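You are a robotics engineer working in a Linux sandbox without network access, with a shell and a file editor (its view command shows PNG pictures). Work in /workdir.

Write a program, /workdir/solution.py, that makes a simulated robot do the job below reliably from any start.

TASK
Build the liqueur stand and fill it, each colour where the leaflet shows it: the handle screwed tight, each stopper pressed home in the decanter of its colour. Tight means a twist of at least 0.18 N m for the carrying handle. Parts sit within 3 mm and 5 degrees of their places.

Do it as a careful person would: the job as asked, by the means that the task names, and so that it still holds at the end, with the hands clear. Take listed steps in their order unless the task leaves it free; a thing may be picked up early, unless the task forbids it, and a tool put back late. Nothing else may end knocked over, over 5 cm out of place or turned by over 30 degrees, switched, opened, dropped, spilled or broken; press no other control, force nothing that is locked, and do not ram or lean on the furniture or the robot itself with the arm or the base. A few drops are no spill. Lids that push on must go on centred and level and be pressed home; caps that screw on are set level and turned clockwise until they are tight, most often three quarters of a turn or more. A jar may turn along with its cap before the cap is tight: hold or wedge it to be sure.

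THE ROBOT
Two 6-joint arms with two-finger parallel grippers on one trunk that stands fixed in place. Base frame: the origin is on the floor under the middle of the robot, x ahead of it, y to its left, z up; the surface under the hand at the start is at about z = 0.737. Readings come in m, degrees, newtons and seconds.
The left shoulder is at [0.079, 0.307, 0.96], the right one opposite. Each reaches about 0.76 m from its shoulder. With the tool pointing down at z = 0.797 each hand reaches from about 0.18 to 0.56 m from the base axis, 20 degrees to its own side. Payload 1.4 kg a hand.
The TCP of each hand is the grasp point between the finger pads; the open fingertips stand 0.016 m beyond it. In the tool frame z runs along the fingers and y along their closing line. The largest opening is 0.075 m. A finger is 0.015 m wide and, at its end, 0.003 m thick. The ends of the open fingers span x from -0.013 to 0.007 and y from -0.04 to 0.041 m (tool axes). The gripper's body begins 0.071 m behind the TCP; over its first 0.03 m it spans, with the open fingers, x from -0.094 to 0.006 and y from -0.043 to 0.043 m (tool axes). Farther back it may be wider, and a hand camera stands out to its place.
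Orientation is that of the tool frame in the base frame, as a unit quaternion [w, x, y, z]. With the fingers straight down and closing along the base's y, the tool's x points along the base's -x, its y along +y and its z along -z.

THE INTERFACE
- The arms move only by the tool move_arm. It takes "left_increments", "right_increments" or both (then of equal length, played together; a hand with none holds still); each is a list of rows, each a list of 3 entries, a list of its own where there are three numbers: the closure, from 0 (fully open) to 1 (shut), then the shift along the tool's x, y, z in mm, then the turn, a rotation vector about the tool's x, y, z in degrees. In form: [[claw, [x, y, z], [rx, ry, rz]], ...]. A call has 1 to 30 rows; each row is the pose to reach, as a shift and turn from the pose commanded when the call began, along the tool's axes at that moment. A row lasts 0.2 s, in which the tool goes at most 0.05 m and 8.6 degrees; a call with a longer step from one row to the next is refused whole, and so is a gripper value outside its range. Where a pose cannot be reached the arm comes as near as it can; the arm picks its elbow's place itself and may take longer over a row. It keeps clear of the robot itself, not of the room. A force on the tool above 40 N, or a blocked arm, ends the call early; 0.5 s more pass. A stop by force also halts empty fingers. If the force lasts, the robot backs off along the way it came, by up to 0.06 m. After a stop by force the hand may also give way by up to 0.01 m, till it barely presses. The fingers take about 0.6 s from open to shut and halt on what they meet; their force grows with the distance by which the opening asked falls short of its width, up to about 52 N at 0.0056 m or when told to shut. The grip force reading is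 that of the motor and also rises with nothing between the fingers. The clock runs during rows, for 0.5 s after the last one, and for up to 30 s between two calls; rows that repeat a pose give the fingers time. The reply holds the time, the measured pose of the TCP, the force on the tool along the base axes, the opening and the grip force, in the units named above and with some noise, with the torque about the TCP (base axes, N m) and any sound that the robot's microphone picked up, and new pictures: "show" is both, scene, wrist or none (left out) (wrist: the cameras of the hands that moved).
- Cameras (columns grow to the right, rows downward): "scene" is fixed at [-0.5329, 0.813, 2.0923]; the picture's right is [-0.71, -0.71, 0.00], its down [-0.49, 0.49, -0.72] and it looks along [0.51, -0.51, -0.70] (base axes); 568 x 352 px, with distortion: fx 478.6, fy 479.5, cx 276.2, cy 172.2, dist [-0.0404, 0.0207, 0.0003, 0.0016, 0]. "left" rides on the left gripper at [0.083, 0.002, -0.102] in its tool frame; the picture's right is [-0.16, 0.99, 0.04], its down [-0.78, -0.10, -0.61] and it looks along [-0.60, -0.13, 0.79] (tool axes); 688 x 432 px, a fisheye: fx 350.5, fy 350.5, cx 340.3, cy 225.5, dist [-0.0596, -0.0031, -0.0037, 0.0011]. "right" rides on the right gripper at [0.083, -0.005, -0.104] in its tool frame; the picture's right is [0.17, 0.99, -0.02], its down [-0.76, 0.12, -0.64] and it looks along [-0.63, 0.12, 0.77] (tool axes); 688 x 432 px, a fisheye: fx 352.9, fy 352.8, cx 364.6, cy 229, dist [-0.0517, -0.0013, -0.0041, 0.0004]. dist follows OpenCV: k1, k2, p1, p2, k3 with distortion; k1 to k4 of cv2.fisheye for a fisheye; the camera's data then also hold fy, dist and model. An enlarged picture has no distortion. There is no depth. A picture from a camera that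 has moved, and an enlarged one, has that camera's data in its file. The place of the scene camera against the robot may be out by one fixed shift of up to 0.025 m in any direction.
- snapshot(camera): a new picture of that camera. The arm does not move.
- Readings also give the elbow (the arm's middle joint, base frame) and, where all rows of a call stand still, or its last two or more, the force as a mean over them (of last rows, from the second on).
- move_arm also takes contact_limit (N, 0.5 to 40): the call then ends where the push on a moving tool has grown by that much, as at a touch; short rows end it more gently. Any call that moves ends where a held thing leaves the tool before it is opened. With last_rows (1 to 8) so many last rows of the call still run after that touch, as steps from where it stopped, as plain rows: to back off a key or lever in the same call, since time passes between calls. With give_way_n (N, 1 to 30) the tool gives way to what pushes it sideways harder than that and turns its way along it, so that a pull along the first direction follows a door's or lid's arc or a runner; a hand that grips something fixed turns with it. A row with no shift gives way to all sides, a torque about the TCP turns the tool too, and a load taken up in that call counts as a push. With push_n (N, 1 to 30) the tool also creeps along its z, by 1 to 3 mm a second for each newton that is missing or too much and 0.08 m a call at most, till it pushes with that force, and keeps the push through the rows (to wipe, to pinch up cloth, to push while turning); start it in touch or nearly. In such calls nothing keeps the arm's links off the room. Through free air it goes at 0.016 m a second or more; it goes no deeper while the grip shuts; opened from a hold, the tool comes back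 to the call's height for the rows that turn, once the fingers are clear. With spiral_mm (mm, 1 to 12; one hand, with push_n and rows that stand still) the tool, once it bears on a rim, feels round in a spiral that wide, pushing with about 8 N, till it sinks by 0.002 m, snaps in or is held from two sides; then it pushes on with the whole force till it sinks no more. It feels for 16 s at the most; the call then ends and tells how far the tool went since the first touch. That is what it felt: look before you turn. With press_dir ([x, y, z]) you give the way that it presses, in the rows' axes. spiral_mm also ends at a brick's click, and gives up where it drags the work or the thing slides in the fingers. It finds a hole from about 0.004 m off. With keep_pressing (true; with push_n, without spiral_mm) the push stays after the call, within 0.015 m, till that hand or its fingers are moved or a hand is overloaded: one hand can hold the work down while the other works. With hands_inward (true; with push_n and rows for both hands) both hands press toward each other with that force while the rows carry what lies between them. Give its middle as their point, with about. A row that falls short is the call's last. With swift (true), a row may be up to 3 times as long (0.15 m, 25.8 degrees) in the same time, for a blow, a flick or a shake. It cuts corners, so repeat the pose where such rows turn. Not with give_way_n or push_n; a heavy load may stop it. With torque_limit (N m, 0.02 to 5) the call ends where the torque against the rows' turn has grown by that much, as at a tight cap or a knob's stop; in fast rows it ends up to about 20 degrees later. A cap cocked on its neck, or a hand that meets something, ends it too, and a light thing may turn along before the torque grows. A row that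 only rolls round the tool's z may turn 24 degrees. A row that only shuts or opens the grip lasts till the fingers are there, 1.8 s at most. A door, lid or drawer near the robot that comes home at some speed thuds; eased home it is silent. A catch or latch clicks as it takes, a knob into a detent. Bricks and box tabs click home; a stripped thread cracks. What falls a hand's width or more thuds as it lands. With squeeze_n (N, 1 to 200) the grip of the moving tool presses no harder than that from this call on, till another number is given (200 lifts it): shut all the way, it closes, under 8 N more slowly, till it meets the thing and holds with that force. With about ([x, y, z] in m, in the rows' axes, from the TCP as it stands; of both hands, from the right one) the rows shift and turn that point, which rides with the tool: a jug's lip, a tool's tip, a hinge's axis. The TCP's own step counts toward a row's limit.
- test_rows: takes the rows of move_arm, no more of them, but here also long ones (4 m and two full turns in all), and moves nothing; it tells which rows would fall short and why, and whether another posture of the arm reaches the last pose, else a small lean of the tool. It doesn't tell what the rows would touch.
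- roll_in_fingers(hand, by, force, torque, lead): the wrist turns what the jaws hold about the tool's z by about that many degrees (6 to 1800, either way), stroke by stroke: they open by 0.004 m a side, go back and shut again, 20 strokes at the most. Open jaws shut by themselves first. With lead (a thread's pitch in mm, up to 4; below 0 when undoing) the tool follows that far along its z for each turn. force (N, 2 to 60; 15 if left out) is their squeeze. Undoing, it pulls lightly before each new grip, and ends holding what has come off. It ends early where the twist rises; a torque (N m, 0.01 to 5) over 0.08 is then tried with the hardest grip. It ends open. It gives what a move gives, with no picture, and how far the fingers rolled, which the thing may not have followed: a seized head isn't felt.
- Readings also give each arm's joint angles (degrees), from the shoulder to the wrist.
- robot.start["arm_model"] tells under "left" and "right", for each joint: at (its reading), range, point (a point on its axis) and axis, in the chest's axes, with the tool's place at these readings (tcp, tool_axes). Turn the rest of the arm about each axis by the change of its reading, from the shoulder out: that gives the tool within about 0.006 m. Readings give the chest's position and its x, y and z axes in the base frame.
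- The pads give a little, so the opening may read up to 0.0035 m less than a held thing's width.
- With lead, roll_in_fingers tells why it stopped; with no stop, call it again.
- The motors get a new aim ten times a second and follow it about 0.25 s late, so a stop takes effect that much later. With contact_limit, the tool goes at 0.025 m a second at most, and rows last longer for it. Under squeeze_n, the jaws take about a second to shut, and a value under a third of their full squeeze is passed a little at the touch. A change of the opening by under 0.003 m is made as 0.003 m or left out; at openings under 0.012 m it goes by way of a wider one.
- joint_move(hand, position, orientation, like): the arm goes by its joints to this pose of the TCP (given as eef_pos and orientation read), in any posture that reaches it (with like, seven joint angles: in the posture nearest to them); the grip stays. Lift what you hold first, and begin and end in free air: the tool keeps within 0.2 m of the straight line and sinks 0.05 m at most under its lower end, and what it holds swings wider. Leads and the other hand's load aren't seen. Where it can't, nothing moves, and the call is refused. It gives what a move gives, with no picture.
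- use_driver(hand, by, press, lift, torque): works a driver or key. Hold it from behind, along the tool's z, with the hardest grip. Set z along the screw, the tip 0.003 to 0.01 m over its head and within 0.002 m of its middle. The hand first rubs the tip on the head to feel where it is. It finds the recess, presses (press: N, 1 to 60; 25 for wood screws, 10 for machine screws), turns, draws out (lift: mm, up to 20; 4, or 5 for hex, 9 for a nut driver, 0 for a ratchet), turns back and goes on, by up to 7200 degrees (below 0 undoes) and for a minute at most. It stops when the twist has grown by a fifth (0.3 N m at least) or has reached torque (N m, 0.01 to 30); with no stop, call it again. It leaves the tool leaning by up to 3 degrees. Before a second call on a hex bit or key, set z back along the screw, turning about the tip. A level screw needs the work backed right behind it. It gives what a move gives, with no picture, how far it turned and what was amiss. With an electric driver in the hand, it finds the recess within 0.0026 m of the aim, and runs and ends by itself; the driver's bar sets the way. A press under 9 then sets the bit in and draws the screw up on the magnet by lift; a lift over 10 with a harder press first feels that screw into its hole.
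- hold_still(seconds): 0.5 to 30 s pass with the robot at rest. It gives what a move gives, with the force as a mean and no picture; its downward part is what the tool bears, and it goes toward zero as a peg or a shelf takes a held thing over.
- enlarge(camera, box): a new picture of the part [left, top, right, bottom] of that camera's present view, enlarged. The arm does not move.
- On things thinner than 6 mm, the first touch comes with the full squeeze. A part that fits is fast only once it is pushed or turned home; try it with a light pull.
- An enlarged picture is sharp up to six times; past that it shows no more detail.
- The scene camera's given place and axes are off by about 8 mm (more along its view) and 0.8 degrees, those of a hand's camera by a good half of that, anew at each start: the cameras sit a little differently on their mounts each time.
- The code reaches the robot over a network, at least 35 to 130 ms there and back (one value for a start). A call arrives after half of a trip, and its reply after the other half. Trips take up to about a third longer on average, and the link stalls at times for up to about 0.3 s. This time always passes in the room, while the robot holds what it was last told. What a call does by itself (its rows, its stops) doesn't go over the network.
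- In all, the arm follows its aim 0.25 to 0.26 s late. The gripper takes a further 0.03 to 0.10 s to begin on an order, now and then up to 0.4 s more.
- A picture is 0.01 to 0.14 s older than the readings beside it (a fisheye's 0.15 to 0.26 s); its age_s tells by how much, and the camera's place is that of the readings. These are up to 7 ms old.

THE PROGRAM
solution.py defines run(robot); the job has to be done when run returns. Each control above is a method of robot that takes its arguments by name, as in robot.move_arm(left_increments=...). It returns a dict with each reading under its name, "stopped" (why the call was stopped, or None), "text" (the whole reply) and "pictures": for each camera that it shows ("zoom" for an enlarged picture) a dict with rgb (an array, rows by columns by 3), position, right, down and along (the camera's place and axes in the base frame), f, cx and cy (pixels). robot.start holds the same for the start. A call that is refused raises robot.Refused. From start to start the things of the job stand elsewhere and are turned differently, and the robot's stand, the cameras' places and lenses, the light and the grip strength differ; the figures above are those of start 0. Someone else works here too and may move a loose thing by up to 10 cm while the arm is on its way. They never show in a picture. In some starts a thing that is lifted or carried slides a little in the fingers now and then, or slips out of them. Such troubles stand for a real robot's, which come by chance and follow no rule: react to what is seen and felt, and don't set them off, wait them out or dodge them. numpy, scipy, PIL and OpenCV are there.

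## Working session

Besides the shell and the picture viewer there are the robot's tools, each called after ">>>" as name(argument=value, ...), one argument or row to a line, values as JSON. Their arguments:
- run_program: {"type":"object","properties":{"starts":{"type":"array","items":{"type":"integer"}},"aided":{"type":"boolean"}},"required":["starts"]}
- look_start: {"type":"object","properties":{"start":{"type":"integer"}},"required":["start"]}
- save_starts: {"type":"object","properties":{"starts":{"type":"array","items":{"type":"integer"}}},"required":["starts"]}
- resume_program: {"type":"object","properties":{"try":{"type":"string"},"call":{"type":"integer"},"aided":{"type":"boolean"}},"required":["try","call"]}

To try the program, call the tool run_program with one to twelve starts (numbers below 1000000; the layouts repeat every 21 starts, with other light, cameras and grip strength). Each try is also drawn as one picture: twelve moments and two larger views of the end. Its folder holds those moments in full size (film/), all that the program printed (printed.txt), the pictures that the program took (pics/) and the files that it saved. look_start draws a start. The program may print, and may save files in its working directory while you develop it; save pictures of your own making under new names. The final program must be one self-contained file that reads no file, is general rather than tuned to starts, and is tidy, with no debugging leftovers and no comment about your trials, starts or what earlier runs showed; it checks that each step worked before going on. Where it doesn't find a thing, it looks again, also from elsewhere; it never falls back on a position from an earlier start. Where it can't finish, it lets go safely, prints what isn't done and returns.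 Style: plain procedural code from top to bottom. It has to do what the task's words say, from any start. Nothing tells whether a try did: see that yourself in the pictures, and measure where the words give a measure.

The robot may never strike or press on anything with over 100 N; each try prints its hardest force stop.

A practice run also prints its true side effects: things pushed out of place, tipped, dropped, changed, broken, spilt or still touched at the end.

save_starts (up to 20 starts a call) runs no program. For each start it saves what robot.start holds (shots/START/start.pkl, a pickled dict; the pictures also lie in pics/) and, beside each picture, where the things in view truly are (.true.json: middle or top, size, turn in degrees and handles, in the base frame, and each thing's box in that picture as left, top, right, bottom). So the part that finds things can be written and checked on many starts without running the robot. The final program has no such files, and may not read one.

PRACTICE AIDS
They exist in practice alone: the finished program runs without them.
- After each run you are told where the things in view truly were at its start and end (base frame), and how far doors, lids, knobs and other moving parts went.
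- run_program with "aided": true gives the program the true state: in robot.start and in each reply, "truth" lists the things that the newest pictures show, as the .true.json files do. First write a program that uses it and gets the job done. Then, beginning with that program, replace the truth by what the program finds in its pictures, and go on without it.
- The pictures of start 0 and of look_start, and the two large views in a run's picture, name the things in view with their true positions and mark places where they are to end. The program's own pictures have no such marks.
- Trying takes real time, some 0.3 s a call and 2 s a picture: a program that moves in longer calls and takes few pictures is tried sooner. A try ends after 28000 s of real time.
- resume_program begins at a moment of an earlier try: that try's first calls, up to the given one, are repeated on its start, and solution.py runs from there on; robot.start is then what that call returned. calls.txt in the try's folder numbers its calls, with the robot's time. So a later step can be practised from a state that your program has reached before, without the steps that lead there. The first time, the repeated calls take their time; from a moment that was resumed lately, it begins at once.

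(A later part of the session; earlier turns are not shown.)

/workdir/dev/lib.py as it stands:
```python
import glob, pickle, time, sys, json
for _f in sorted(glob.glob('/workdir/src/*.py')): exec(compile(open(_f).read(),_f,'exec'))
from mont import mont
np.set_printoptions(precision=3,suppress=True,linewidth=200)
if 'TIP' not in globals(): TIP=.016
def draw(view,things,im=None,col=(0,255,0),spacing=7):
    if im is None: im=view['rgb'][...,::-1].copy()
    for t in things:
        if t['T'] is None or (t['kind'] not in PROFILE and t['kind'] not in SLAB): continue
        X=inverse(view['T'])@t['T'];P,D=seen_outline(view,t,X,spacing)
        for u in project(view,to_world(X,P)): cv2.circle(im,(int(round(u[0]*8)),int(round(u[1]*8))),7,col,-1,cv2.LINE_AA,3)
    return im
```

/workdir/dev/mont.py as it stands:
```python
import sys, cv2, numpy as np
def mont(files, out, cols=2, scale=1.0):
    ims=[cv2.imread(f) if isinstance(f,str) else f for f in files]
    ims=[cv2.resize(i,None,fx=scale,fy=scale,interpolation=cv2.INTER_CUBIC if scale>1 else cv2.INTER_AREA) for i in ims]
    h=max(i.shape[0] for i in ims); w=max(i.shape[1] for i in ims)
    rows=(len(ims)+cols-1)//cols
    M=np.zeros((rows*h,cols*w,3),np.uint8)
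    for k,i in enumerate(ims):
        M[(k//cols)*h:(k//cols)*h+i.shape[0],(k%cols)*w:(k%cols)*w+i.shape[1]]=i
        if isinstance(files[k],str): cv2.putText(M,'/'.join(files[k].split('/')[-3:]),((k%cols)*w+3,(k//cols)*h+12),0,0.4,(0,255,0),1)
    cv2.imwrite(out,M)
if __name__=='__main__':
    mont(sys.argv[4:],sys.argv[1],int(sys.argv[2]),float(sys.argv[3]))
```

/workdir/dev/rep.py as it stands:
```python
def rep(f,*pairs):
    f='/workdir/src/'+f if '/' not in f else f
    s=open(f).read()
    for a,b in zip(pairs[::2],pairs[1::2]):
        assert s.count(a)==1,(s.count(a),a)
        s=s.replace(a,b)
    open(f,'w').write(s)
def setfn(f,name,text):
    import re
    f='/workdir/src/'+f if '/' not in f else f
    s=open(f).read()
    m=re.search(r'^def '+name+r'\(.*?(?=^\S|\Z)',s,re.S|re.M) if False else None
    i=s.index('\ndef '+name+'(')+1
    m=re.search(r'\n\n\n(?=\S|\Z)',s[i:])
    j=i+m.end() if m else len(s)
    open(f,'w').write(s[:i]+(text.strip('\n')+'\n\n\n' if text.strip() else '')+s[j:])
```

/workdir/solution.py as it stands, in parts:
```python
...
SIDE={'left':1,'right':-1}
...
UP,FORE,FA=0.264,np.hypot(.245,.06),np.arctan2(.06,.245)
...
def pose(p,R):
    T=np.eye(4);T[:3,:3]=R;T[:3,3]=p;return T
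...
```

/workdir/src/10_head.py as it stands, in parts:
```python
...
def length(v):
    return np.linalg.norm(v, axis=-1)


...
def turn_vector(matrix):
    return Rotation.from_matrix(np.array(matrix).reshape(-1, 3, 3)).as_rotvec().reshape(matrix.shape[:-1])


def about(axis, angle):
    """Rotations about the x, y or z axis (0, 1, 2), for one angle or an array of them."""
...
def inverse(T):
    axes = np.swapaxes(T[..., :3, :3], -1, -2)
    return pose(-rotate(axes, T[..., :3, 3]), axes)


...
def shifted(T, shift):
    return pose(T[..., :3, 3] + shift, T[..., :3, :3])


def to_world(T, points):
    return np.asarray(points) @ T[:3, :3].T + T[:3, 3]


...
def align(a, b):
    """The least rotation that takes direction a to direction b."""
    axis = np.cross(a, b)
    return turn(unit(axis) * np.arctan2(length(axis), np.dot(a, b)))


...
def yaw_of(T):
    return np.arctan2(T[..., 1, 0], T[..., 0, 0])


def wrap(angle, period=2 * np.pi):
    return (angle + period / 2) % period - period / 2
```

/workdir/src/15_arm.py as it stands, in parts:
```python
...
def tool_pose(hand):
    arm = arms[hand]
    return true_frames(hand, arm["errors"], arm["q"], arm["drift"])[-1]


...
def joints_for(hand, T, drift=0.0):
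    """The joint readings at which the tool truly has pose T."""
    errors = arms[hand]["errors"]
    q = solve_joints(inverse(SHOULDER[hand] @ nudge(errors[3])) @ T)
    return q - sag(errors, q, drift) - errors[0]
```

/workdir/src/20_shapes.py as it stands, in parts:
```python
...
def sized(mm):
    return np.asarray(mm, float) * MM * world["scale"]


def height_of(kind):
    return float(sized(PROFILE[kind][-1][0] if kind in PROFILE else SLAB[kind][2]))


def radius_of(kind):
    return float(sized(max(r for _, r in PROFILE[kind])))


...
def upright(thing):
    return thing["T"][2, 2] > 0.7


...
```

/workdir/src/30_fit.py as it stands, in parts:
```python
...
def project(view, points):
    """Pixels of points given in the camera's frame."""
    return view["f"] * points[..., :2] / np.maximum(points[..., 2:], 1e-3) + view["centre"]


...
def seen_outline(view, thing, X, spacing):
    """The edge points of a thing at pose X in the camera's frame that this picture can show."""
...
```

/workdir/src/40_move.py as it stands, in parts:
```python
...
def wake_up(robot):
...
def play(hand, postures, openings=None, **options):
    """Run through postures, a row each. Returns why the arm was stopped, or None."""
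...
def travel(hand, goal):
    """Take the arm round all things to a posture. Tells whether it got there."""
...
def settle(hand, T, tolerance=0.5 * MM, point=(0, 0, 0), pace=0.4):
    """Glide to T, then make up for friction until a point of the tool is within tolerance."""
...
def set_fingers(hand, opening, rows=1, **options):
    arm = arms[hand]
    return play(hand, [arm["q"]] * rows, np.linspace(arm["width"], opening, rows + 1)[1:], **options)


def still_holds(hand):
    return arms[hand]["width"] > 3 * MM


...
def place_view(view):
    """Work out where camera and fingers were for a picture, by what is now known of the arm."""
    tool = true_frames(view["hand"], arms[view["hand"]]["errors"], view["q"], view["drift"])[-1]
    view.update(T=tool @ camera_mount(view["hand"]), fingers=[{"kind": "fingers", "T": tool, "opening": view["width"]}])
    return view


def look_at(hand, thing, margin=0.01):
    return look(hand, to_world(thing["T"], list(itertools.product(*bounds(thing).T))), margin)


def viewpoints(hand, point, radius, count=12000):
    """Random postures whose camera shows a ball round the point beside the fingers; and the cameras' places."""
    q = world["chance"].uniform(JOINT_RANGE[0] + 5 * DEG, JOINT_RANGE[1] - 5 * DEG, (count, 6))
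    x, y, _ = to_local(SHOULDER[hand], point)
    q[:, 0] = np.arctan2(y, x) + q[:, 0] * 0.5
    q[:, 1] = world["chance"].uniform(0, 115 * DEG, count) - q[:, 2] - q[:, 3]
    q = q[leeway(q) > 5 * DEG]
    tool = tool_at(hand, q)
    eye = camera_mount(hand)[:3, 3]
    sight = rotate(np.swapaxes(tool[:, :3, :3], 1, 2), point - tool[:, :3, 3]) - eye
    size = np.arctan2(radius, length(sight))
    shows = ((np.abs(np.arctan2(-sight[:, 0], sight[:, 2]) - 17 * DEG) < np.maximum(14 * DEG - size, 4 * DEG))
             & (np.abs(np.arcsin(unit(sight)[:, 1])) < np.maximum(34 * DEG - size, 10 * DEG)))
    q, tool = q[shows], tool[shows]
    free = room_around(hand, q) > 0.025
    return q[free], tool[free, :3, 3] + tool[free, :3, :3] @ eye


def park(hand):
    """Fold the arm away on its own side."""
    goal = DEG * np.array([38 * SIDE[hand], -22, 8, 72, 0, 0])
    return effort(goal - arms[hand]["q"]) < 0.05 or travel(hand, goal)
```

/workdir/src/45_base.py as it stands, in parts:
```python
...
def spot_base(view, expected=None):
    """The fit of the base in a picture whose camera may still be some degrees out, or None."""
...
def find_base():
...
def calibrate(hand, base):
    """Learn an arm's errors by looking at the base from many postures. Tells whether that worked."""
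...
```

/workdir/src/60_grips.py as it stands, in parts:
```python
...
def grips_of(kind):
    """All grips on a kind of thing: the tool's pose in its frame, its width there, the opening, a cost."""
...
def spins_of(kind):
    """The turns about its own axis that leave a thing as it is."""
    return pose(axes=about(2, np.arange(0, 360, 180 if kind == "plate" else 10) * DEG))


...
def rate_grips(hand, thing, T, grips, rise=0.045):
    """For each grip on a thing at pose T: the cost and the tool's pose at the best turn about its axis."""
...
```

```bash
cd /workdir; cat > src/70_handle.py <<'E'
# ---------------------------------------------------------------- picking up and putting in

def best_fit(view, thing, spread, doubt, axes=np.eye(3)):
    """Fit a thing; an eight-sided one is tried at several turns about its axis."""
    best = None
    for roll in (0, 15, 30) if thing["kind"] in EIGHT_SIDED else (0,):
        before, thing["T"] = thing["T"], thing["T"] @ pose(axes=about(2, roll * DEG))
        found = view and fit(view, thing, spread, doubt, (16, 9, 5, 3, 2, 2), axes)
        thing["T"] = before
        if found and (best is None or found["match"] > best["match"]):
            best = found
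    return best


def rest_axes(thing):
    """Upright axes whose x runs along a lying thing."""
    return about(2, np.arctan2(thing["T"][1, 2], thing["T"][0, 2]))


def measure(hand, thing, doubt):
    """Look at a resting thing and correct its pose. Tells whether it was there."""
    shift = (doubt / MM, doubt / MM, 1.0)
    twist = (0.3, 0.3, 15) if upright(thing) else (15, 0.4, 10)
    found = best_fit(look_at(hand, thing, doubt), thing, twist + shift, doubt, rest_axes(thing))
    if found and found["match"] > 0.4:
        thing["T"] = found["T"]
    return bool(found and found["match"] > 0.4)


def measure_in_hand(hand, doubt=3 * MM):
    thing, tool = arms[hand]["held"], tool_pose(hand)
    found = best_fit(look_at(hand, thing, doubt), thing, (2, 6, 2, doubt / MM, 1, doubt / MM), doubt, tool[:3, :3])
    if found and found["match"] > 0.4:
        thing.update({"T": found["T"], "in hand": inverse(tool) @ found["T"]})
    return bool(found and found["match"] > 0.4)


def measure_stand(hand, part, doubt):
    """Look at one part of the stand and correct the pose of all that is mounted."""
    view = look_at(hand, part, 0.0)
    found = view and fit(view, part, (0.15, 0.15, 0.25 * doubt / MM, doubt / MM, doubt / MM, 0.6), doubt)
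    if found and found["match"] > 0.4:
        change = found["T"] @ inverse(part["T"])
        for thing in world["things"]:
            if thing.get("mounted"):
                moved = change @ thing["T"]
                thing["T"] = pose(moved[:3, 3], about(2, yaw_of(moved)))
    return bool(found and found["match"] > 0.4)


def carried(kind, old, new):
    """The least motion that takes a thing from one pose to another, leaving out turns that change nothing."""
    if kind in SLAB:
        new = min(new @ spins_of(kind), key=lambda T: abs(wrap(yaw_of(T) - yaw_of(old))))
        return new @ inverse(old)
    return pose(new[:3, 3], align(old[:3, 2], new[:3, 2])) @ pose(-old[:3, 3])


def pick(hand, thing, tool, width, opening):
    arm, planned = arms[hand], thing["T"]
    arm["opening"] = opening
    if not travel(hand, joints_for(hand, shifted(tool, UP * 0.045))):
        return False
    for doubt in (12 * MM, 2 * MM):
        if not measure(hand, thing, doubt):
            return False
        goal = carried(thing["kind"], planned, thing["T"]) @ tool
        if doubt > 5 * MM:
            settle(hand, shifted(goal, UP * 0.045), 2.5 * MM)
            settle(hand, shifted(goal, UP * 0.002), 2.5 * MM)
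    settle(hand, goal, 0.6 * MM)
    play(hand, [arm["q"]] * 4, [width + 0.004, width, 0, 0])
    arm["held"], thing["in hand"] = thing, inverse(tool_pose(hand)) @ thing["T"]
    measure_in_hand(hand)
    glide(hand, shifted(goal, UP * 0.045))
    measure_in_hand(hand)
    return still_holds(hand)


def put_in(hand, host, spot, entry, seat, opening):
    arm = arms[hand]
    thing = arm["held"]

    def place(z):
        return host["T"] @ pose(sized([*spot, z]))

    grip = {"T": inverse(thing["in hand"])[None], "opening": np.array([opening])}
    cost, tools = rate_grips(hand, thing, place(seat), grip, 0.03)
    if np.isinf(cost[0]):
        return False

    def tool_for(z):
        return carried(thing["kind"], tools[0] @ thing["in hand"], place(z)) @ tools[0]

    if not travel(hand, joints_for(hand, tool_for(entry + 30))):
        return False
    for z, doubt, tolerance in ((entry + 5, 3 * MM, MM), (entry + 2, MM, 0.4 * MM)):
        measure_in_hand(hand)
        measure_stand(hand, host, doubt)
        settle(hand, tool_for(z), tolerance, thing["in hand"][:3, 3])
    for z in (entry - 2, entry - 6, seat + 1, seat - 1):
        glide(hand, tool_for(z), 0.1)
    measure_in_hand(hand)
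    if thing["kind"] == "handle":
        return True
    set_fingers(hand, opening, 2)
    arm["held"], thing["mounted"] = None, True
    glide(hand, shifted(tool_pose(hand), UP * 0.045))
    thing["T"] = place(seat)
    measure(hand, thing, 3 * MM)
    return True


E
cat > dev/shim.py <<'E'
# ======== dev instrumentation
import time, pickle, os, sys, traceback
np.set_printoptions(precision=2,suppress=True,linewidth=220)
DEV={'n':0,'t0':time.time(),'fits':[],'views':[],'log':open('log.txt','w'),'depth':0}
def log(*a):
    print(f"[{DEV['n']:4d} {DEV.get('clock',0):6.1f} {time.time()-DEV['t0']:5.0f}]"+' '*DEV['depth'],*a,file=DEV['log'],flush=True)
class Spy:
    def __init__(s,robot): s.r=robot;s.start=robot.start;s.Refused=robot.Refused
    def __getattr__(s,name):
        def f(**k):
            r=getattr(s.r,name)(**k);DEV['n']+=1;DEV['clock']=r.get('clock',DEV.get('clock',0));DEV['r']=r
            if r.get('truth'): DEV['truth']=r['truth']
            if r.get('stopped') or 'sound' in r.get('text','').lower() or 'heard' in r.get('text','').lower() or set(k)&{'push_n','torque_limit','contact_limit'}:
                log('REPLY',{a:b for a,b in k.items() if 'incr' not in a},' / '.join(l for l in r['text'].split('\n') if not l.startswith(('left_','right_','chest','clock')))[:500])
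            return r
        return f
def _short(x):
    if isinstance(x,dict): return x.get('kind','view' if 'rgb' in x else 'dict')+(str(x.get('colour') or '')) if 'match' not in x else f"match {x['match']:.2f}/{x['count']}"
    if isinstance(x,np.ndarray): return str(x[:3,3]*1000) if x.shape==(4,4) else str(x) if x.size<8 else f'arr{x.shape}'
    if isinstance(x,float): return f'{x:.4g}'
    if isinstance(x,(list,tuple)): return '('+','.join(_short(y) for y in x[:8])+')'
    return str(x)[:60]
def trace(*names):
    for name in names:
        if name not in globals(): continue
        def w(*a,_f=globals()[name],_n=name,**k):
            log('>',_n,*map(_short,a));DEV['depth']+=1;t=time.process_time()
            try: r=_f(*a,**k)
            finally: DEV['depth']-=1
            log('<',_n,_short(r),f'cpu {time.process_time()-t:.1f}');return r
        globals()[name]=w
_look,_fit,_glide,_adjust=look,fit,glide,adjust_arms
def bare(t): return {k:v for k,v in t.items() if k in('kind','T','box','rough','colour','opening','mounted')}
def look(hand,*a,**k):
    v=_look(hand,*a,**k)
    if v: v['n']=DEV['n'];DEV['views'].append(dict({k:x for k,x in v.items() if k not in('rgb','cache')},by=sys._getframe(1).f_code.co_name,scale=world['scale'],table=world['table'],things=[bare(t) for t in world['things']]))
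    return v
def fit(view,thing,*a,**k):
    f=_fit(view,thing,*a,**k)
    if f:
        fr=sys._getframe(1)
        while fr.f_code.co_name in('best_fit','<genexpr>','<listcomp>','w'): fr=fr.f_back
        c=f['centre'];d=((f['T']@c)[:3,3]-(thing['T']@c)[:3,3])*1000
        DEV['fits'].append(dict(n=view['n'],kind=thing['kind'],T0=thing['T'],T=f['T'],X=f['X'],match=f['match'],by=fr.f_code.co_name,pix=project(view,to_world(f['X'],seen_outline(view,thing,f['X'],7)[0])).astype(np.float32)))
        if DEV.get('fitlog',1): log('  fit',fr.f_code.co_name,thing['kind'],f"{f['match']:.2f}/{f['count']}",'d',d,'axis',np.degrees(f['T'][:3,2]),'foot',(f['T'][:3,3]-[0,0,world['table']])*1000)
    return f
def glide(hand,T,*a,**k):
    T0=tool_pose(hand);r=_glide(hand,T,*a,**k);N=tool_pose(hand)
    log('  glide',hand[0],(T[:3,3]-T0[:3,3])*1000,'miss',(N[:3,3]-T[:3,3])*1000,np.degrees(turn_vector(N[:3,:3]@T[:3,:3].T)),'F',arms[hand]['force'],arms[hand]['torque'],'w',round(arms[hand]['width']*1000,1),r or '')
    return r
def adjust_arms():
    m=_adjust();log('  adjust',m[-12:].round(1),round(world['scale']*244,1),round(world['table'],4));return m
def checkpoint(name):
    w={k:v for k,v in world.items() if k not in('robot','views')}
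    pickle.dump((w,{h:{k:v for k,v in a.items() if k!='lens'}|{'lens':dict(a['lens'],rgb=np.zeros((432,688,0)))} for h,a in arms.items()},DEV['n']),open(f"ck_{DEV['n']}.pkl",'wb'));log('CHECKPOINT',name,DEV['n'])
def restore(robot,path):
    w,a,n=pickle.load(open(path,'rb'));world.update(w,robot=robot);arms.update(a);DEV['n']=n
def finish():
    pickle.dump((DEV['views'],DEV['fits']),open('fits.pkl','wb'));log('END cpu',time.process_time())
def truth_things(tr,base):
    out=[]
    for t in tr:
        k=t['name'].split()[-1];th={'kind':k};a=np.radians(t['yaw'])
        if k in SLAB: th['T']=pose([*t['centre'][:2],t['foot_top_z'][0]],about(2,a))
        elif t['tilt']<45: th['T']=pose([*t['centre'][:2],t['foot_top_z'][0]])
        else:
            R=about(2,a+(np.pi if k=='stopper' else 0))@about(1,np.pi/2);th['T']=pose([*t['centre'][:2],t['foot_top_z'][0]+radius_of(k)],R)@pose((0,0,-height_of(k)/2))
        out.append(th)
    B=[t for t in out if t['kind']=='base'][0]['T'];C=pose(base['T'][:3,3],about(2,wrap(yaw_of(base['T'])-yaw_of(B),np.pi)*.3))@pose(-B[:3,3])
    return [dict(t,T=C@t['T']) for t in out if t['kind']!='base']
trace('find_base','calibrate','pick','put_in','travel')
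def run(robot):
    try: main(Spy(robot))
    except Exception: log(traceback.format_exc());print(traceback.format_exc())
    finally: finish()
E
cat > dev/x1.py <<'E'
def step(kind,host,spot,entry,seat):
    g=grips_of(kind);G=host['T']@pose(sized([*spot,seat]));best=(np.inf,)
    L=[t for t in world['things'] if t['kind']==kind and not t.get('mounted') and not t.get('bad')]
    for h in SIDE:
        pl=rate_grips(h,L[0],G,g,.03)[0]
        for th in L:
            c,tl=rate_grips(h,th,th['T'],g);c=c+pl+g['cost'];i=c.argmin()
            if c[i]<best[0]: best=(c[i],h,th,tl[i],g['width'][i],g['opening'][i])
    log('PLAN',kind,best[0],best[3][:3,2] if len(best)>1 else '')
    if len(best)<2: return False
    park(OTHER[best[1]]);checkpoint('before '+kind)
    if not pick(*best[1:]): best[2]['bad']=1;arms[best[1]]['held']=None;return False
    checkpoint('holding '+kind)
    return put_in(best[1],host,spot,entry,seat,best[5])
def main(robot):
    wake_up(robot)
    world['things']=[{'kind':'unknown','T':pose(),'rough':True,'box':[(.2,-.9,0),(1,.9,TABLE_HEIGHT+.13)]},{'kind':'unknown','T':pose(),'rough':True,'box':[(.7,-.9,0),(1,.9,TABLE_HEIGHT+.3)]}]
    base,hand=find_base()
    for h in (hand,OTHER[hand]): calibrate(h,base)
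    for h in SIDE:
        e=arms[h]['errors'];log(h,np.degrees(e[0]),np.c_[np.degrees(e[3:,:3]),e[3:,3:]*1000].ravel(),arms[h].get('finger match'))
    base['mounted']=True
    world['things']=[base]+truth_things(robot.start['truth'],base)
    checkpoint('calibrated')
    ok=True
    for c in CORNERS:
        ok&=step('pillar',base,c,22.3,10.8)
        if any(a['held'] for a in arms.values()): return
    if ok and step('plate',base,(0,0),66.8,49.8): step('handle',base,(0,0),66.8,58)
    checkpoint('end')
E
cat > dev/mk.sh <<'E'
#!/bin/sh
cd /workdir; cat src/*.py dev/shim.py "$@" > solution.py; python3 -m py_compile solution.py && wc -l solution.py
E
chmod +x dev/mk.sh; sed -i 's/count=12000/count=50000/' src/40_move.py; dev/mk.sh dev/x1.py
cd dev; cat > b6.py <<'E'
from lib import *
for run in (0,5,13):
    w,a,views,base=pickle.load(open(f'../runs/004_start{run}/cal.pkl','rb'));world.update(w);arms.update(a);world.update(scale=1,table=.74)
    out=[];t=time.time()
    for v in views[::2]:
        arms[v['hand']]['errors']=USUAL_ERRORS;v['width']=.075;place_view(v);f=spot_base(v);v['cache']={}
        out.append(round(f['match'],2) if f and length(f['T'][:3,3]-base['T'][:3,3])<.1 else None if not f else 'BAD')
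    print(out,time.time()-t)
E
python3 b6.py
```

```text
1318 solution.py
[0.9, 0.83, 0.84, 0.81, 0.79, 0.84, 0.84, 0.84, 0.86, 0.89, 0.85, 0.86, 0.86, 0.87, 0.87, 0.82, 0.84, 0.87, 0.85, 0.87, 0.84, None, 0.81, 0.87, 0.92, 0.89, 0.89, 0.89, 0.86, 0.87, 0.86, 0.86, 0.9, 0.91] 6.435126066207886
[0.9, 0.93, 0.89, 0.84, 0.86, 0.88, 0.89, 0.89, 0.86, 0.9, 0.9, 0.89, 0.89, 0.94, 0.91, 0.89, 0.83, 0.87, 0.89, 0.89, 0.81, 0.9] 2.7198121547698975
[0.92, 0.86, 0.79, 0.88, 0.88, 0.9, 0.9, 0.86, 0.88, 0.87, 0.89, 0.84, 0.9, 0.87, 0.85, 0.85, 0.85, 0.87, 0.77, 0.75, 0.86, 0.85, 0.82, 0.83, 0.86, 0.85, 0.85, 0.82, 0.82] 5.671134948730469
```

>>> run_program(
  starts=[0,3,13,8],
  aided=true,
)

```text
start 0: the program ran to its end; ended at 147 s after 71 calls; force stops 0; side effects: none; picture: runs/007_start0/film.png
truly, at the start (base frame, m): liqueur stand base middle [0.467, -0.036, 0.771], turned -89.0 degrees; brass pillar middle [0.402, 0.407, 0.761], turned -72.0 degrees; brass pillar middle [0.289, 0.084, 0.761], turned 51.0 degrees; brass pillar middle [0.328, 0.021, 0.761], turned -171.0 degrees; brass pillar middle [0.307, -0.105, 0.761], turned -133.0 degrees; gallery plate middle [0.509, 0.263, 0.76], turned 103.0 degrees; opaline glass middle [0.408, -0.342, 0.765], turned 113.0 degrees; opaline glass middle [0.365, -0.295, 0.765], turned 34.0 degrees; opaline glass middle [0.621, -0.451, 0.765], turned -155.0 degrees; opaline glass middle [0.332, -0.371, 0.765], turned -56.0 degrees; opaline glass middle [0.613, -0.141, 0.765], turned 146.0 degrees; opaline glass middle [0.32, -0.063, 0.765], turned -49.0 degrees; opaline decanter middle [0.699, -0.434, 0.796], turned 141.0 degrees; opaline decanter middle [0.598, -0.034, 0.796], turned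 175.0 degrees; carrying handle middle [0.571, -0.555, 0.753], turned -87.0 degrees; stopper middle [0.283, 0.41, 0.75], turned -74.0 degrees
truly, at the end (base frame, m): liqueur stand base middle [0.467, -0.036, 0.771], turned -89.0 degrees; brass pillar middle [0.402, 0.407, 0.761], turned -72.0 degrees; brass pillar middle [0.289, 0.084, 0.761], turned 51.0 degrees; brass pillar middle [0.328, 0.021, 0.761], turned -171.0 degrees; brass pillar middle [0.307, -0.105, 0.761], turned -133.0 degrees; gallery plate middle [0.509, 0.263, 0.76], turned 103.0 degrees; opaline glass middle [0.408, -0.342, 0.765], turned 113.0 degrees; opaline glass middle [0.365, -0.295, 0.765], turned 34.0 degrees; opaline glass middle [0.621, -0.451, 0.765], turned -155.0 degrees; opaline glass middle [0.332, -0.371, 0.765], turned -56.0 degrees; opaline glass middle [0.613, -0.141, 0.765], turned 146.0 degrees; opaline glass middle [0.32, -0.063, 0.765], turned -49.0 degrees; opaline decanter middle [0.699, -0.434, 0.796], turned 141.0 degrees; opaline decanter middle [0.598, -0.034, 0.796], turned 175.0 degrees; carrying handle middle [0.571, -0.555, 0.753], turned -87.0 degrees; stopper middle [0.283, 0.41, 0.75], turned -74.0 degrees

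start 3: the program ran to its end; ended at 139 s after 63 calls; force stops 0; side effects: none; picture: runs/007_start3/film.png
truly, at the start (base frame, m): liqueur stand base middle [0.505, -0.109, 0.782], turned -170.0 degrees; brass pillar middle [0.345, -0.061, 0.772], turned -50.0 degrees; brass pillar middle [0.283, -0.043, 0.772], turned -75.0 degrees; brass pillar middle [0.417, 0.431, 0.772], turned 99.0 degrees; brass pillar middle [0.504, 0.058, 0.772], turned 47.0 degrees; gallery plate middle [0.459, 0.294, 0.775], turned -86.0 degrees; opaline glass middle [0.598, -0.257, 0.776], turned 20.0 degrees; opaline glass middle [0.343, -0.396, 0.776], turned -3.0 degrees; opaline glass middle [0.383, -0.454, 0.776], turned -102.0 degrees; opaline glass middle [0.371, 0.031, 0.776], turned 3.0 degrees; opaline glass middle [0.415, -0.389, 0.776], turned 30.0 degrees; opaline glass middle [0.422, -0.256, 0.776], turned -105.0 degrees; opaline decanter middle [0.556, 0.079, 0.807], turned 95.0 degrees; opaline decanter middle [0.518, -0.266, 0.807], turned 83.0 degrees; carrying handle middle [0.679, -0.332, 0.764], turned -62.0 degrees; stopper middle [0.509, 0.125, 0.761], turned -50.0 degrees
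truly, at the end (base frame, m): liqueur stand base middle [0.505, -0.109, 0.782], turned -170.0 degrees; brass pillar middle [0.345, -0.061, 0.772], turned -50.0 degrees; brass pillar middle [0.283, -0.043, 0.772], turned -75.0 degrees; brass pillar middle [0.417, 0.431, 0.772], turned 99.0 degrees; brass pillar middle [0.504, 0.058, 0.772], turned 47.0 degrees; gallery plate middle [0.459, 0.294, 0.775], turned -86.0 degrees; opaline glass middle [0.598, -0.257, 0.776], turned 20.0 degrees; opaline glass middle [0.343, -0.396, 0.776], turned -3.0 degrees; opaline glass middle [0.383, -0.454, 0.776], turned -102.0 degrees; opaline glass middle [0.371, 0.031, 0.776], turned 3.0 degrees; opaline glass middle [0.415, -0.389, 0.776], turned 30.0 degrees; opaline glass middle [0.422, -0.256, 0.776], turned -105.0 degrees; opaline decanter middle [0.556, 0.079, 0.807], turned 95.0 degrees; opaline decanter middle [0.518, -0.266, 0.807], turned 83.0 degrees; carrying handle middle [0.679, -0.332, 0.764], turned -62.0 degrees; stopper middle [0.509, 0.125, 0.761], turned -50.0 degrees

start 13: the program ran to its end; ended at 122 s after 63 calls; force stops 0; side effects: none; picture: runs/007_start13/film.png
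truly, at the start (base frame, m): liqueur stand base middle [0.459, -0.052, 0.779], turned -87.0 degrees; brass pillar middle [0.378, 0.288, 0.769], turned -135.0 degrees; brass pillar middle [0.337, -0.077, 0.769], turned -4.0 degrees; brass pillar middle [0.395, 0.157, 0.769], turned 170.0 degrees; brass pillar middle [0.307, -0.031, 0.769], turned -115.0 degrees; gallery plate middle [0.524, 0.226, 0.767], turned 85.0 degrees; opaline glass middle [0.505, -0.221, 0.773], turned -74.0 degrees; opaline glass middle [0.34, -0.32, 0.773], turned -25.0 degrees; opaline glass middle [0.613, -0.139, 0.773], turned -25.0 degrees; opaline glass middle [0.636, -0.229, 0.773], turned 162.0 degrees; opaline glass middle [0.382, -0.495, 0.773], turned 99.0 degrees; opaline glass middle [0.349, -0.24, 0.773], turned 75.0 degrees; opaline decanter middle [0.681, -0.35, 0.807], turned -149.0 degrees; opaline decanter middle [0.624, 0.003, 0.807], turned -97.0 degrees; carrying handle middle [0.433, -0.356, 0.76], turned 138.0 degrees; stopper middle [0.381, 0.317, 0.755], turned -33.0 degrees
truly, at the end (base frame, m): liqueur stand base middle [0.459, -0.052, 0.779], turned -87.0 degrees; brass pillar middle [0.378, 0.288, 0.769], turned -135.0 degrees; brass pillar middle [0.337, -0.077, 0.769], turned -4.0 degrees; brass pillar middle [0.395, 0.157, 0.769], turned 170.0 degrees; brass pillar middle [0.307, -0.031, 0.769], turned -115.0 degrees; gallery plate middle [0.524, 0.226, 0.767], turned 85.0 degrees; opaline glass middle [0.505, -0.221, 0.773], turned -74.0 degrees; opaline glass middle [0.34, -0.32, 0.773], turned -25.0 degrees; opaline glass middle [0.613, -0.139, 0.773], turned -25.0 degrees; opaline glass middle [0.636, -0.229, 0.773], turned 162.0 degrees;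 opaline glass middle [0.382, -0.495, 0.773], turned 99.0 degrees; opaline glass middle [0.349, -0.24, 0.773], turned 75.0 degrees; opaline decanter middle [0.681, -0.35, 0.807], turned -149.0 degrees; opaline decanter middle [0.624, 0.003, 0.807], turned -97.0 degrees; carrying handle middle [0.433, -0.356, 0.76], turned 138.0 degrees; stopper middle [0.381, 0.317, 0.755], turned -33.0 degrees

start 8: the program ran to its end; ended at 147 s after 65 calls; force stops 0; side effects: none; picture: runs/007_start8/film.png
truly, at the start (base frame, m): liqueur stand base middle [0.471, -0.117, 0.78], turned 2.0 degrees; brass pillar middle [0.407, 0.166, 0.77], turned -41.0 degrees; brass pillar middle [0.308, 0.136, 0.77], turned -177.0 degrees; brass pillar middle [0.423, 0.297, 0.77], turned -60.0 degrees; brass pillar middle [0.501, -0.002, 0.77], turned -136.0 degrees; gallery plate middle [0.625, 0.192, 0.769], turned -72.0 degrees; opaline glass middle [0.53, -0.287, 0.774], turned 135.0 degrees; opaline glass middle [0.634, -0.315, 0.774], turned -119.0 degrees; opaline glass middle [0.36, -0.255, 0.774], turned 171.0 degrees; opaline glass middle [0.359, -0.332, 0.774], turned 131.0 degrees; opaline glass middle [0.377, -0.464, 0.774], turned -29.0 degrees; opaline glass middle [0.486, -0.478, 0.774], turned 63.0 degrees; opaline decanter middle [0.661, -0.097, 0.806], turned -1.0 degrees; opaline decanter middle [0.791, -0.503, 0.806], turned -178.0 degrees; carrying handle middle [0.662, -0.548, 0.762], turned -150.0 degrees; stopper middle [0.475, 0.077, 0.758], turned -87.0 degrees
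truly, at the end (base frame, m): liqueur stand base middle [0.471, -0.117, 0.78], turned 2.0 degrees; brass pillar middle [0.407, 0.166, 0.77], turned -41.0 degrees; brass pillar middle [0.308, 0.136, 0.77], turned -177.0 degrees; brass pillar middle [0.423, 0.297, 0.77], turned -60.0 degrees; brass pillar middle [0.501, -0.002, 0.77], turned -136.0 degrees; gallery plate middle [0.625, 0.192, 0.769], turned -72.0 degrees; opaline glass middle [0.53, -0.287, 0.774], turned 135.0 degrees; opaline glass middle [0.634, -0.315, 0.774], turned -119.0 degrees; opaline glass middle [0.36, -0.255, 0.774], turned 171.0 degrees; opaline glass middle [0.359, -0.332, 0.774], turned 131.0 degrees; opaline glass middle [0.377, -0.464, 0.774], turned -29.0 degrees; opaline glass middle [0.486, -0.478, 0.774], turned 63.0 degrees; opaline decanter middle [0.661, -0.097, 0.806], turned -1.0 degrees; opaline decanter middle [0.791, -0.503, 0.806], turned -178.0 degrees; carrying handle middle [0.662, -0.548, 0.762], turned -150.0 degrees; stopper middle [0.475, 0.077, 0.758], turned -87.0 degrees
```

```bash
cd /workdir; grep -v travel runs/007_start0/log.txt | cut -c1-200 | tail -75; ls runs/007_start0/pics | head -8; head -8 runs/007_start0/calls.txt | cut -c1-200; grep -h -A3 "< calibrate" runs/007_start{3,8,13}/log.txt | grep -v travel
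```

```text
[   6   12.9    12] < find_base (base,right) cpu 0.9
[   6   12.9    12] > calibrate right base
[   8   15.7    14]    fit spot_base base 0.87/241 d [-5.66 11.96 -1.11] axis [-2.03 -1.95 57.23] foot [479.68 -28.02   7.2 ]
[   9   15.7    15]    fit sight_fingers fingers 0.85/175 d [ 0.38 -0.7   0.36] axis [  5.01  22.96 -52.25] foot [ 515.11 -113.79  228.48]
[   9   15.7    15]    adjust [0.1] 243.8 0.7382
[  11   20.9    19]    fit spot_base base 0.90/325 d [2.25 2.01 3.07] axis [-0.14 -0.46 57.29] foot [468.15 -37.27   3.07]
[  11   20.9    19]    adjust [0.2 0.2] 243.7 0.7428
[  13   23.0    22]    fit spot_base base 0.90/191 d [-3.29  1.44  1.94] axis [-0.62 -1.1  57.28] foot [458.4  -38.98   1.95]
[  13   23.0    22]    adjust [0.7 0.4 0.4] 242.6 0.7424
[  15   26.9    25]    fit spot_base base 0.86/248 d [-2.11  0.73 -2.7 ] axis [ 0.23  0.12 57.3 ] foot [452.72 -42.    -2.7 ]
[  15   26.9    25]    adjust [1.8 0.8 1.6 1.5] 243.4 0.7418
[  17   31.2    29]    fit spot_base base 0.86/284 d [ 0.69 -0.48 -0.75] axis [-0.   0.  57.3] foot [456.25 -41.06  -0.75]
[  17   31.2    29]    adjust [2.  1.3 1.4 1.7 1.3] 243.2 0.7418
[  20   39.0    35]    fit spot_base base 0.86/308 d [-1.14  1.93  0.95] axis [-0.01 -0.1  57.3 ] foot [454.47 -38.74   0.95]
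[  20   39.0    35]    adjust [2.9 1.6 1.5 1.6 1.5 4.2] 243.3 0.7423
[  22   41.2    37]    fit spot_base base 0.85/292 d [-0.6   1.88  0.33] axis [-0.11 -0.14 57.3 ] foot [454.65 -39.04   0.33]
[  22   41.2    37]    adjust [4.  1.6 2.2 1.8 1.5 3.6 2.4] 243.5 0.7423
[  25   49.3    44]    fit spot_base base 0.86/243 d [-0.58  1.38 -0.1 ] axis [-0.03 -0.1  57.3 ] foot [454.78 -39.62  -0.1 ]
[  25   49.3    44]    adjust [3.8 1.9 2.7 1.8 1.6 3.7 2.2 1.4] 243.3 0.7418
[  27   54.2    48]    fit spot_base base 0.84/225 d [ 0.66 -0.54 -0.85] axis [-0.01 -0.2  57.3 ] foot [455.7  -41.44  -0.85]
[  27   54.2    48]    adjust [4.5 1.8 2.6 1.3 1.5 4.1 2.5 1.6 2. ] 242.9 0.7415
[  29   58.9    52]    fit spot_base base 0.84/238 d [ 0.38  0.13 -1.28] axis [-0.23 -0.08 57.3 ] foot [455.45 -41.25  -1.28]
[  29   58.9    52]    adjust [3.9 2.1 3.3 1.1 2.  4.6 2.6 1.5 2.  2.1] 242.9 0.7416
[  29   58.9    52] < calibrate True cpu 1.0
[  29   58.9    52] > calibrate left base
[  32   67.4    58]    fit spot_base base 0.86/270 d [ -0.66  15.08 -11.51] axis [ 1.77 -1.3  57.25] foot [452.92 -26.16 -11.49]
[  33   67.4    59]    fit sight_fingers fingers 0.52/180 d [-2.89  2.2  -3.73] axis [ 15.67 -44.52 -32.49] foot [371.52 169.51 240.85]
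[  33   67.4    59]    adjust [3.9 2.1 3.3 1.1 2.  4.5 2.6 1.5 2.1 2.1 0.2] 242.9 0.7423
[  35   70.4    62]    fit spot_base base 0.84/219 d [ 0.23 -3.42 -1.27] axis [ 0.31  0.86 57.29] foot [457.25 -48.63  -1.26]
[  36   70.4    63]    fit sight_fingers fingers 0.60/175 d [-0.12  0.43  0.61] axis [ 23.87 -39.7  -33.72] foot [175.78 113.82 421.73]
[  36   70.4    63]    adjust [3.8 2.1 3.3 1.1 2.  4.5 2.5 1.5 2.  2.2 1.1 0.8] 242.9 0.7407
[  38   75.8    67]    fit spot_base base 0.86/269 d [5.07 4.77 1.52] axis [ 0.27 -0.46 57.29] foot [462.84 -39.77   1.52]
[  39   75.8    68]    fit sight_fingers fingers 0.44/180 d [ 1.85 -3.4   2.54] axis [ 33.43 -32.58 -33.23] foot [224.84 205.71 485.23]
[  39   75.8    68]    adjust [2.  3.4 1.1 2.  4.4 2.5 1.6 2.2 2.3 0.9 2.6 2.2] 243.1 0.7413
[  41   78.6    71]    fit spot_base base 0.80/253 d [ 0.7  -2.98  4.89] axis [-0.07  0.4  57.29] foot [458.72 -47.34   4.89]
[  42   78.6    72]    fit sight_fingers fingers 0.85/172 d [-2.37  2.4   3.62] axis [ 35.43 -34.43 -29.02] foot [303.33  28.81 254.23]
[  42   78.6    72]    adjust [3.3 1.1 2.  4.7 2.5 1.5 1.9 2.1 1.1 1.7 2.  1.3] 242.8 0.7399
[  47   90.1    80]    fit spot_base base 0.84/290 d [0.15 0.15 1.62] axis [-0.24 -0.   57.3 ] foot [458.8  -46.42   1.62]
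[  47   90.1    80]    adjust [1.1 2.  4.7 2.5 1.5 1.9 2.2 1.2 2.1 1.7 1.6 2. ] 242.8 0.7398
[  49   93.0    83]    fit spot_base base 0.84/242 d [-0.98  0.47 -1.67] axis [ 0.73 -0.18 57.29] foot [456.98 -45.52  -1.67]
[  49   93.0    83]    adjust [2.  4.7 2.6 1.4 1.9 2.1 1.5 3.2 1.9 1.5 2.7 1.7] 242.7 0.7401
[  51   95.7    85]    fit spot_base base 0.85/232 d [-1.81 -2.03 -0.36] axis [ 0.07 -0.04 57.3 ] foot [456.47 -48.94  -0.36]
[  51   95.7    85]    adjust [4.8 2.6 1.4 1.9 2.1 1.5 3.3 2.  1.5 2.9 1.8 1.5] 242.6 0.7402
[  53  101.9    90]    fit spot_base base 0.83/190 d [-0.21 -1.12 -0.76] axis [ 0.02 -0.1  57.3 ] foot [458.01 -47.94  -0.76]
[  53  101.9    90]    adjust [2.6 1.5 1.9 2.1 2.1 3.7 1.8 1.7 3.1 2.4 1.6 2.8] 242.8 0.7403
[  55  105.0    93]    fit spot_base base 0.82/246 d [0.68 0.83 0.1 ] axis [-0.    0.07 57.3 ] foot [459.   -46.02   0.1 ]
[  55  105.0    93]    adjust [1.4 1.9 2.1 2.  3.6 2.2 1.5 3.  2.4 1.6 3.  2.6] 242.7 0.7402
[  58  113.1    99]    fit spot_base base 0.84/224 d [-9.98  3.21 -2.81] axis [ 0.29 -0.19 57.29] foot [448.14 -43.57  -2.81]
[  58  113.1    99]    adjust [ 1.9  2.1  1.8  3.4  2.3  1.4  2.9  2.8  1.5  3.2  2.8 18.6] 242.7 0.7401
[  58  113.1    99] < calibrate True cpu 1.4
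[  58  113.1    99] left [-0.88 -0.01 -0.34 -0.69 -1.49  0.75] [-0.02 -1.25  0.   -0.25 -0.56  1.33  0.03 -0.57 -0.24 -4.18 -2.28  7.57] 0.8487341403961182
[  58  113.1    99] right [-0.79  0.22 -0.5   3.58 -1.35 -2.47] [ 0.05 -0.8   0.    0.25  0.56 -1.33 -0.03  0.21 -0.07 -0.49 -1.43  0.78] 0.8537510633468628
[  58  113.1    99] CHECKPOINT calibrated 58
[  58  113.1   100] PLAN pillar 0.6061757099946125 [-0.  0. -1.]
[  59  117.2   102] CHECKPOINT before pillar 59
[  59  117.2   102] > pick right pillar [319.82  11.5  774.94] 0.01422 0.02722
[  61  122.6   107]    fit measure pillar 0.23/372 d [ 2.03  1.49 -0.51] axis [ 0.21 -0.19 57.3 ] foot [321.76  13.06  -0.51]
[  61  122.6   107] < pick False cpu 0.1
[  61  122.6   107] PLAN pillar 0.5799547222258201 [ 0. -0. -1.]
[  61  122.6   107] CHECKPOINT before pillar 61
[  61  122.6   107] > pick right pillar [281.4   74.85 774.94] 0.01422 0.02722
[  64  129.7   112]    fit measure pillar 0.22/372 d [ 2.4   2.85 -0.57] axis [-0.18  0.08 57.3 ] foot [283.88  77.67  -0.57]
[  64  129.7   112] < pick False cpu 0.2
[  64  129.7   112] PLAN pillar 0.8046347970577813 [ 0.02 -0.13 -0.99]
[  65  134.3   115] CHECKPOINT before pillar 65
[  65  134.3   115] > pick left pillar [397.19 397.83 774.87] 0.01422 0.02722
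[  67  137.2   118]    fit measure pillar 0.31/387 d [ 8.38  1.99 -0.67] axis [ 0.28 -0.11 57.29] foot [405.62 398.84  -0.67]
[  67  137.2   118] < pick False cpu 0.1
[  67  137.2   118] PLAN pillar 0.6402157460265087 [-0. -0. -1.]
[  67  137.2   118] CHECKPOINT before pillar 67
[  67  137.2   118] > pick left pillar [ 297.66 -114.3   774.94] 0.01422 0.02722
[  71  146.8   125]    fit measure pillar 0.24/369 d [ 0.76  1.63 -1.06] axis [ 0.21  0.29 57.29] foot [ 298.34 -112.79   -1.06]
[  71  146.8   125] < pick False cpu 0.2
[  71  146.8   125] CHECKPOINT end 71
[  71  146.8   125] END cpu 5.487503309
000_left.json
000_left.png
000_right.json
000_right.png
000_scene.json
000_scene.png
004_zoom.json
004_zoom.png
1 2.4 s move_arm
2 5.9 s move_arm
3 5.9 s enlarge
4 9.1 s move_arm
5 12.9 s move_arm
6 13.0 s enlarge
7 15.7 s move_arm
8 15.8 s enlarge
[  26   56.1    48] < calibrate True cpu 1.0
[  26   56.1    48] > calibrate right base
--
[  53  114.5    97] < calibrate True cpu 1.5
[  53  114.5    97] left [-0.09  0.38  0.06 -4.06 -1.66  1.45] [ 0.11 -0.92  0.   -0.09  0.94  0.65  0.04  0.09 -0.2  -1.16 -0.43  5.36] 0.8071054816246033
[  53  114.5    97] right [-0.51  0.21 -0.25 -2.37 -0.19 -0.18] [-0.06 -0.88  0.    0.09 -0.94 -0.65  0.08  0.1   0.15  0.61 -1.95 12.15] 0.9255335927009583
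[  53  114.5    97] CHECKPOINT calibrated 53
--
[  28   57.3    51] < calibrate True cpu 1.2
[  28   57.3    51] > calibrate left base
--
[  54  114.3    99] < calibrate True cpu 1.4
[  54  114.3    99] left [ 0.57  0.29  0.03 -0.88  1.35  3.29] [ 0.03 -1.04  0.    0.28 -1.32 -0.45 -0.22 -0.29  0.05 -0.19  2.26  7.77] 0.8147978782653809
[  54  114.3    99] right [ 1.3  -0.08 -0.4  -3.21 -0.71  1.62] [-0.01 -1.04  0.   -0.28  1.32  0.45 -0.28 -0.27 -0.22  1.55  4.37  5.43] 0.8958286046981812
[  54  114.3    99] CHECKPOINT calibrated 54
--
[  27   48.0    42] < calibrate True cpu 1.0
[  27   48.0    42] > calibrate right base
--
[  52   95.3    82] < calibrate True cpu 1.3
[  52   95.3    82] left [ 1.01  0.33 -1.11  4.07 -0.91  0.78] [-0.32 -0.97  0.    0.2  -0.57 -1.84  0.2  -0.02  0.14 -1.26 -0.66  4.25] 0.8295468688011169
[  52   95.3    82] right [ 0.56  0.15 -0.25  0.86  0.5  -3.62] [-0.24 -1.1   0.   -0.2   0.57  1.84 -0.52 -0.29 -0.37  2.6  -1.21 -4.13] 0.8647140264511108
[  52   95.3    82] CHECKPOINT calibrated 52
```

```bash
cd /workdir/dev; cat > show.py <<'E'
# usage: show.py out cols scale run:filter ... ; filter = python expr over n,kind,by,match
import sys,pickle,cv2,glob,numpy as np
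from mont import mont
def rundir(r): return '/workdir/runs/'+r.replace('_','_start') if 'start' not in r else r
def pic(run,n):
    f=glob.glob(f'{run}/pics/{n:03d}_zoom.png')
    return cv2.imread(f[0]) if f else None
if __name__=='__main__':
  ims=[]
  for a in sys.argv[4:]:
    r,ex=a.split(':',1);run=rundir(r);views,fits=pickle.load(open(run+'/fits.pkl','rb'))
    for v in views:
        F=[f for f in fits if f['n']==v['n']];f=max(F,key=lambda f:f['match']) if F else dict(n=v['n'],kind='',by=v['by'],match=0,pix=[])
        if eval(ex,{},f):
            im=pic(run,v.get('file',v['n']))
            if im is None: continue
            for u in f['pix']: cv2.circle(im,(int(round(u[0]*8)),int(round(u[1]*8))),6,(0,255,0),-1,cv2.LINE_AA,3)
            cv2.putText(im,f"{r} {v['n']} {f['by']} {f['kind']} {f['match']:.2f}",(5,24),0,.8,(0,0,255),2);ims.append(im)
  print(len(ims));mont(ims[:40],'/workdir/v/'+sys.argv[1]+'.png',int(sys.argv[2]),float(sys.argv[3]))
E
python3 show.py a 3 .9 '007_0:kind=="pillar"' '007_3:kind=="pillar" and n<60'; python3 - <<'E'
import pickle,numpy as np
v,f=pickle.load(open('/workdir/runs/007_start0/fits.pkl','rb'))
for x in v:
    if x['n'] in(55,58): print(np.degrees(x['q']).round(1))
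E
sed -n 54,60p ../runs/007_start0/calls.txt; grep -h adjust ../runs/007_start{3,8,13}/log.txt | awk 'NR%10==0'
```

```text
3
[-86.    7.3 -20.7  74.6  31.5 109.6]
[ -87.6  -43.1   -9.5   82.9   33.1 -114.4]
54 105.0 s move_arm
55 105.0 s enlarge
56 111.9 s move_arm
57 113.1 s move_arm
58 113.2 s enlarge
59 117.2 s move_arm
60 122.6 s move_arm
[  26   56.1    48]    adjust [ 2.1  3.   1.5  3.3  3.9 23.6  4.7  1.4  3.   2.2] 241.8 0.7475
[  53  114.5    97]    adjust [3.1 2.1 2.9 1.9 1.2 2.8 2.5 2.2 0.8 2.3 1.8 3.1] 241.5 0.7485
[  28   57.3    51]    adjust [2.1 2.2 1.1 3.4 2.  2.  1.7 2.4 4.4 1.7] 250.0 0.745
[  54  114.3    99]    adjust [ 4.5  1.7  2.8  0.9  1.8  1.2  1.   2.1 15.7  0.9  1.6  1.6] 250.3 0.7453
[  27   48.0    42]    adjust [ 1.9 15.4  3.2  6.8  5.   2.8  4.1  2.8  2.1  3.6] 263.2 0.7489
[  52   95.3    82]    adjust [2.2 3.8 4.3 2.2 1.8 1.9 2.  1.9 2.5 1.7 4.3 1.7] 263.2 0.7467
```

View /workdir/v/a.png

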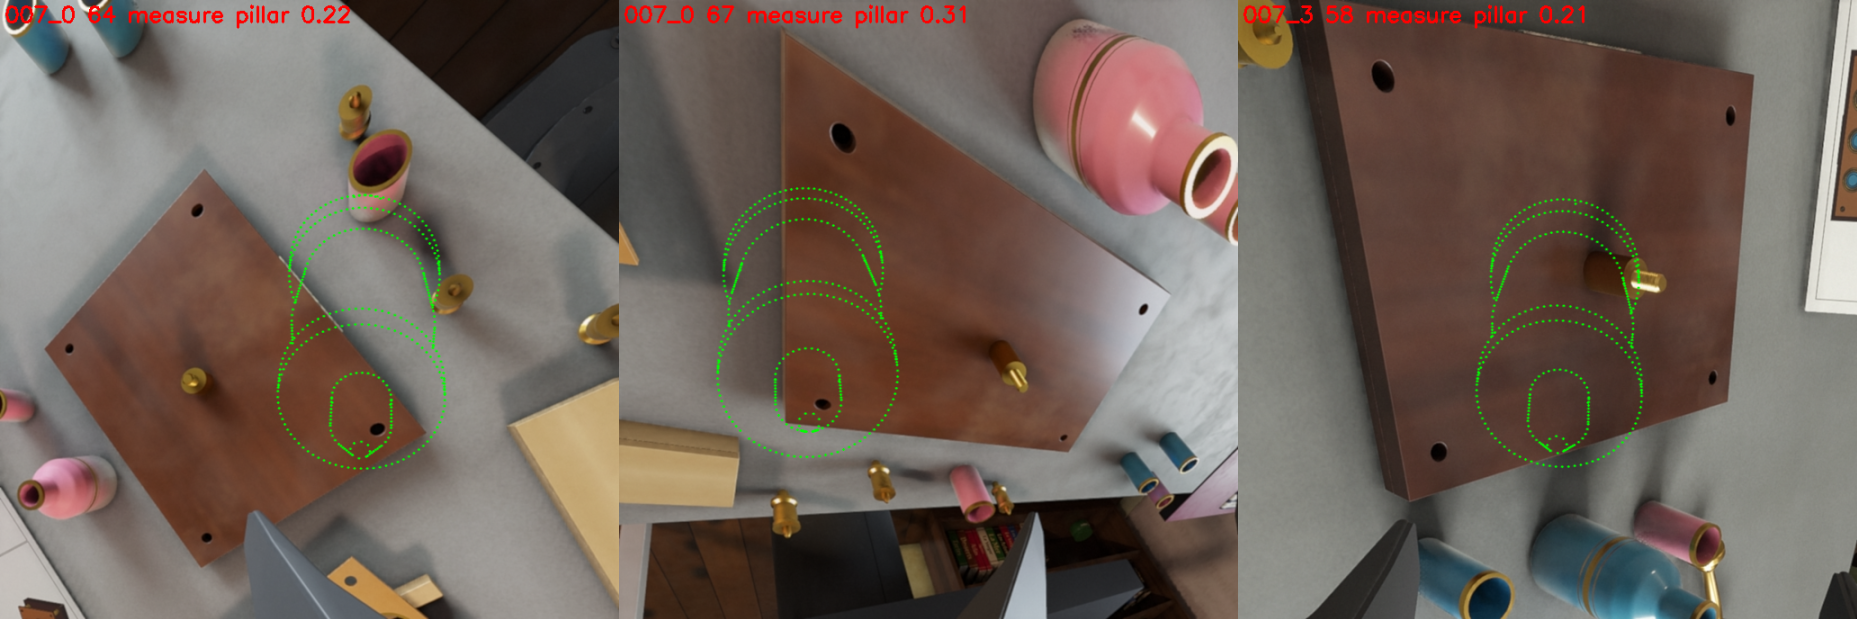

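```bash
cd /workdir/dev; ls ../runs/007_start0/pics/*zoom.png | wc -l; python3 - <<'E'
from rep import *
rep('./show.py','''def pic(run,n):
    f=glob.glob(f'{run}/pics/{n:03d}_zoom.png')
    return cv2.imread(f[0]) if f else None''','''def load(r):
    run=rundir(r);views,fits=pickle.load(open(run+'/fits.pkl','rb'))
    files=sorted(glob.glob(run+'/pics/*_zoom.png'),key=lambda f:int(f.split('/')[-1].split('_')[0]))
    if len(files)!=len(views): print('count differs',len(files),len(views))
    for v,f in zip(views[::-1],files[::-1]): v['file']=f
    return views,fits''',"run=rundir(r);views,fits=pickle.load(open(run+'/fits.pkl','rb'))\n    for v in views:","views,fits=load(r)\n    for v in views:","im=pic(run,v.get('file',v['n']))","im=cv2.imread(v.get('file',''))")
E
python3 show.py a 3 .9 '007_0:kind=="pillar"' '007_3:kind=="pillar" and n<60'
```

```text
31
6
```

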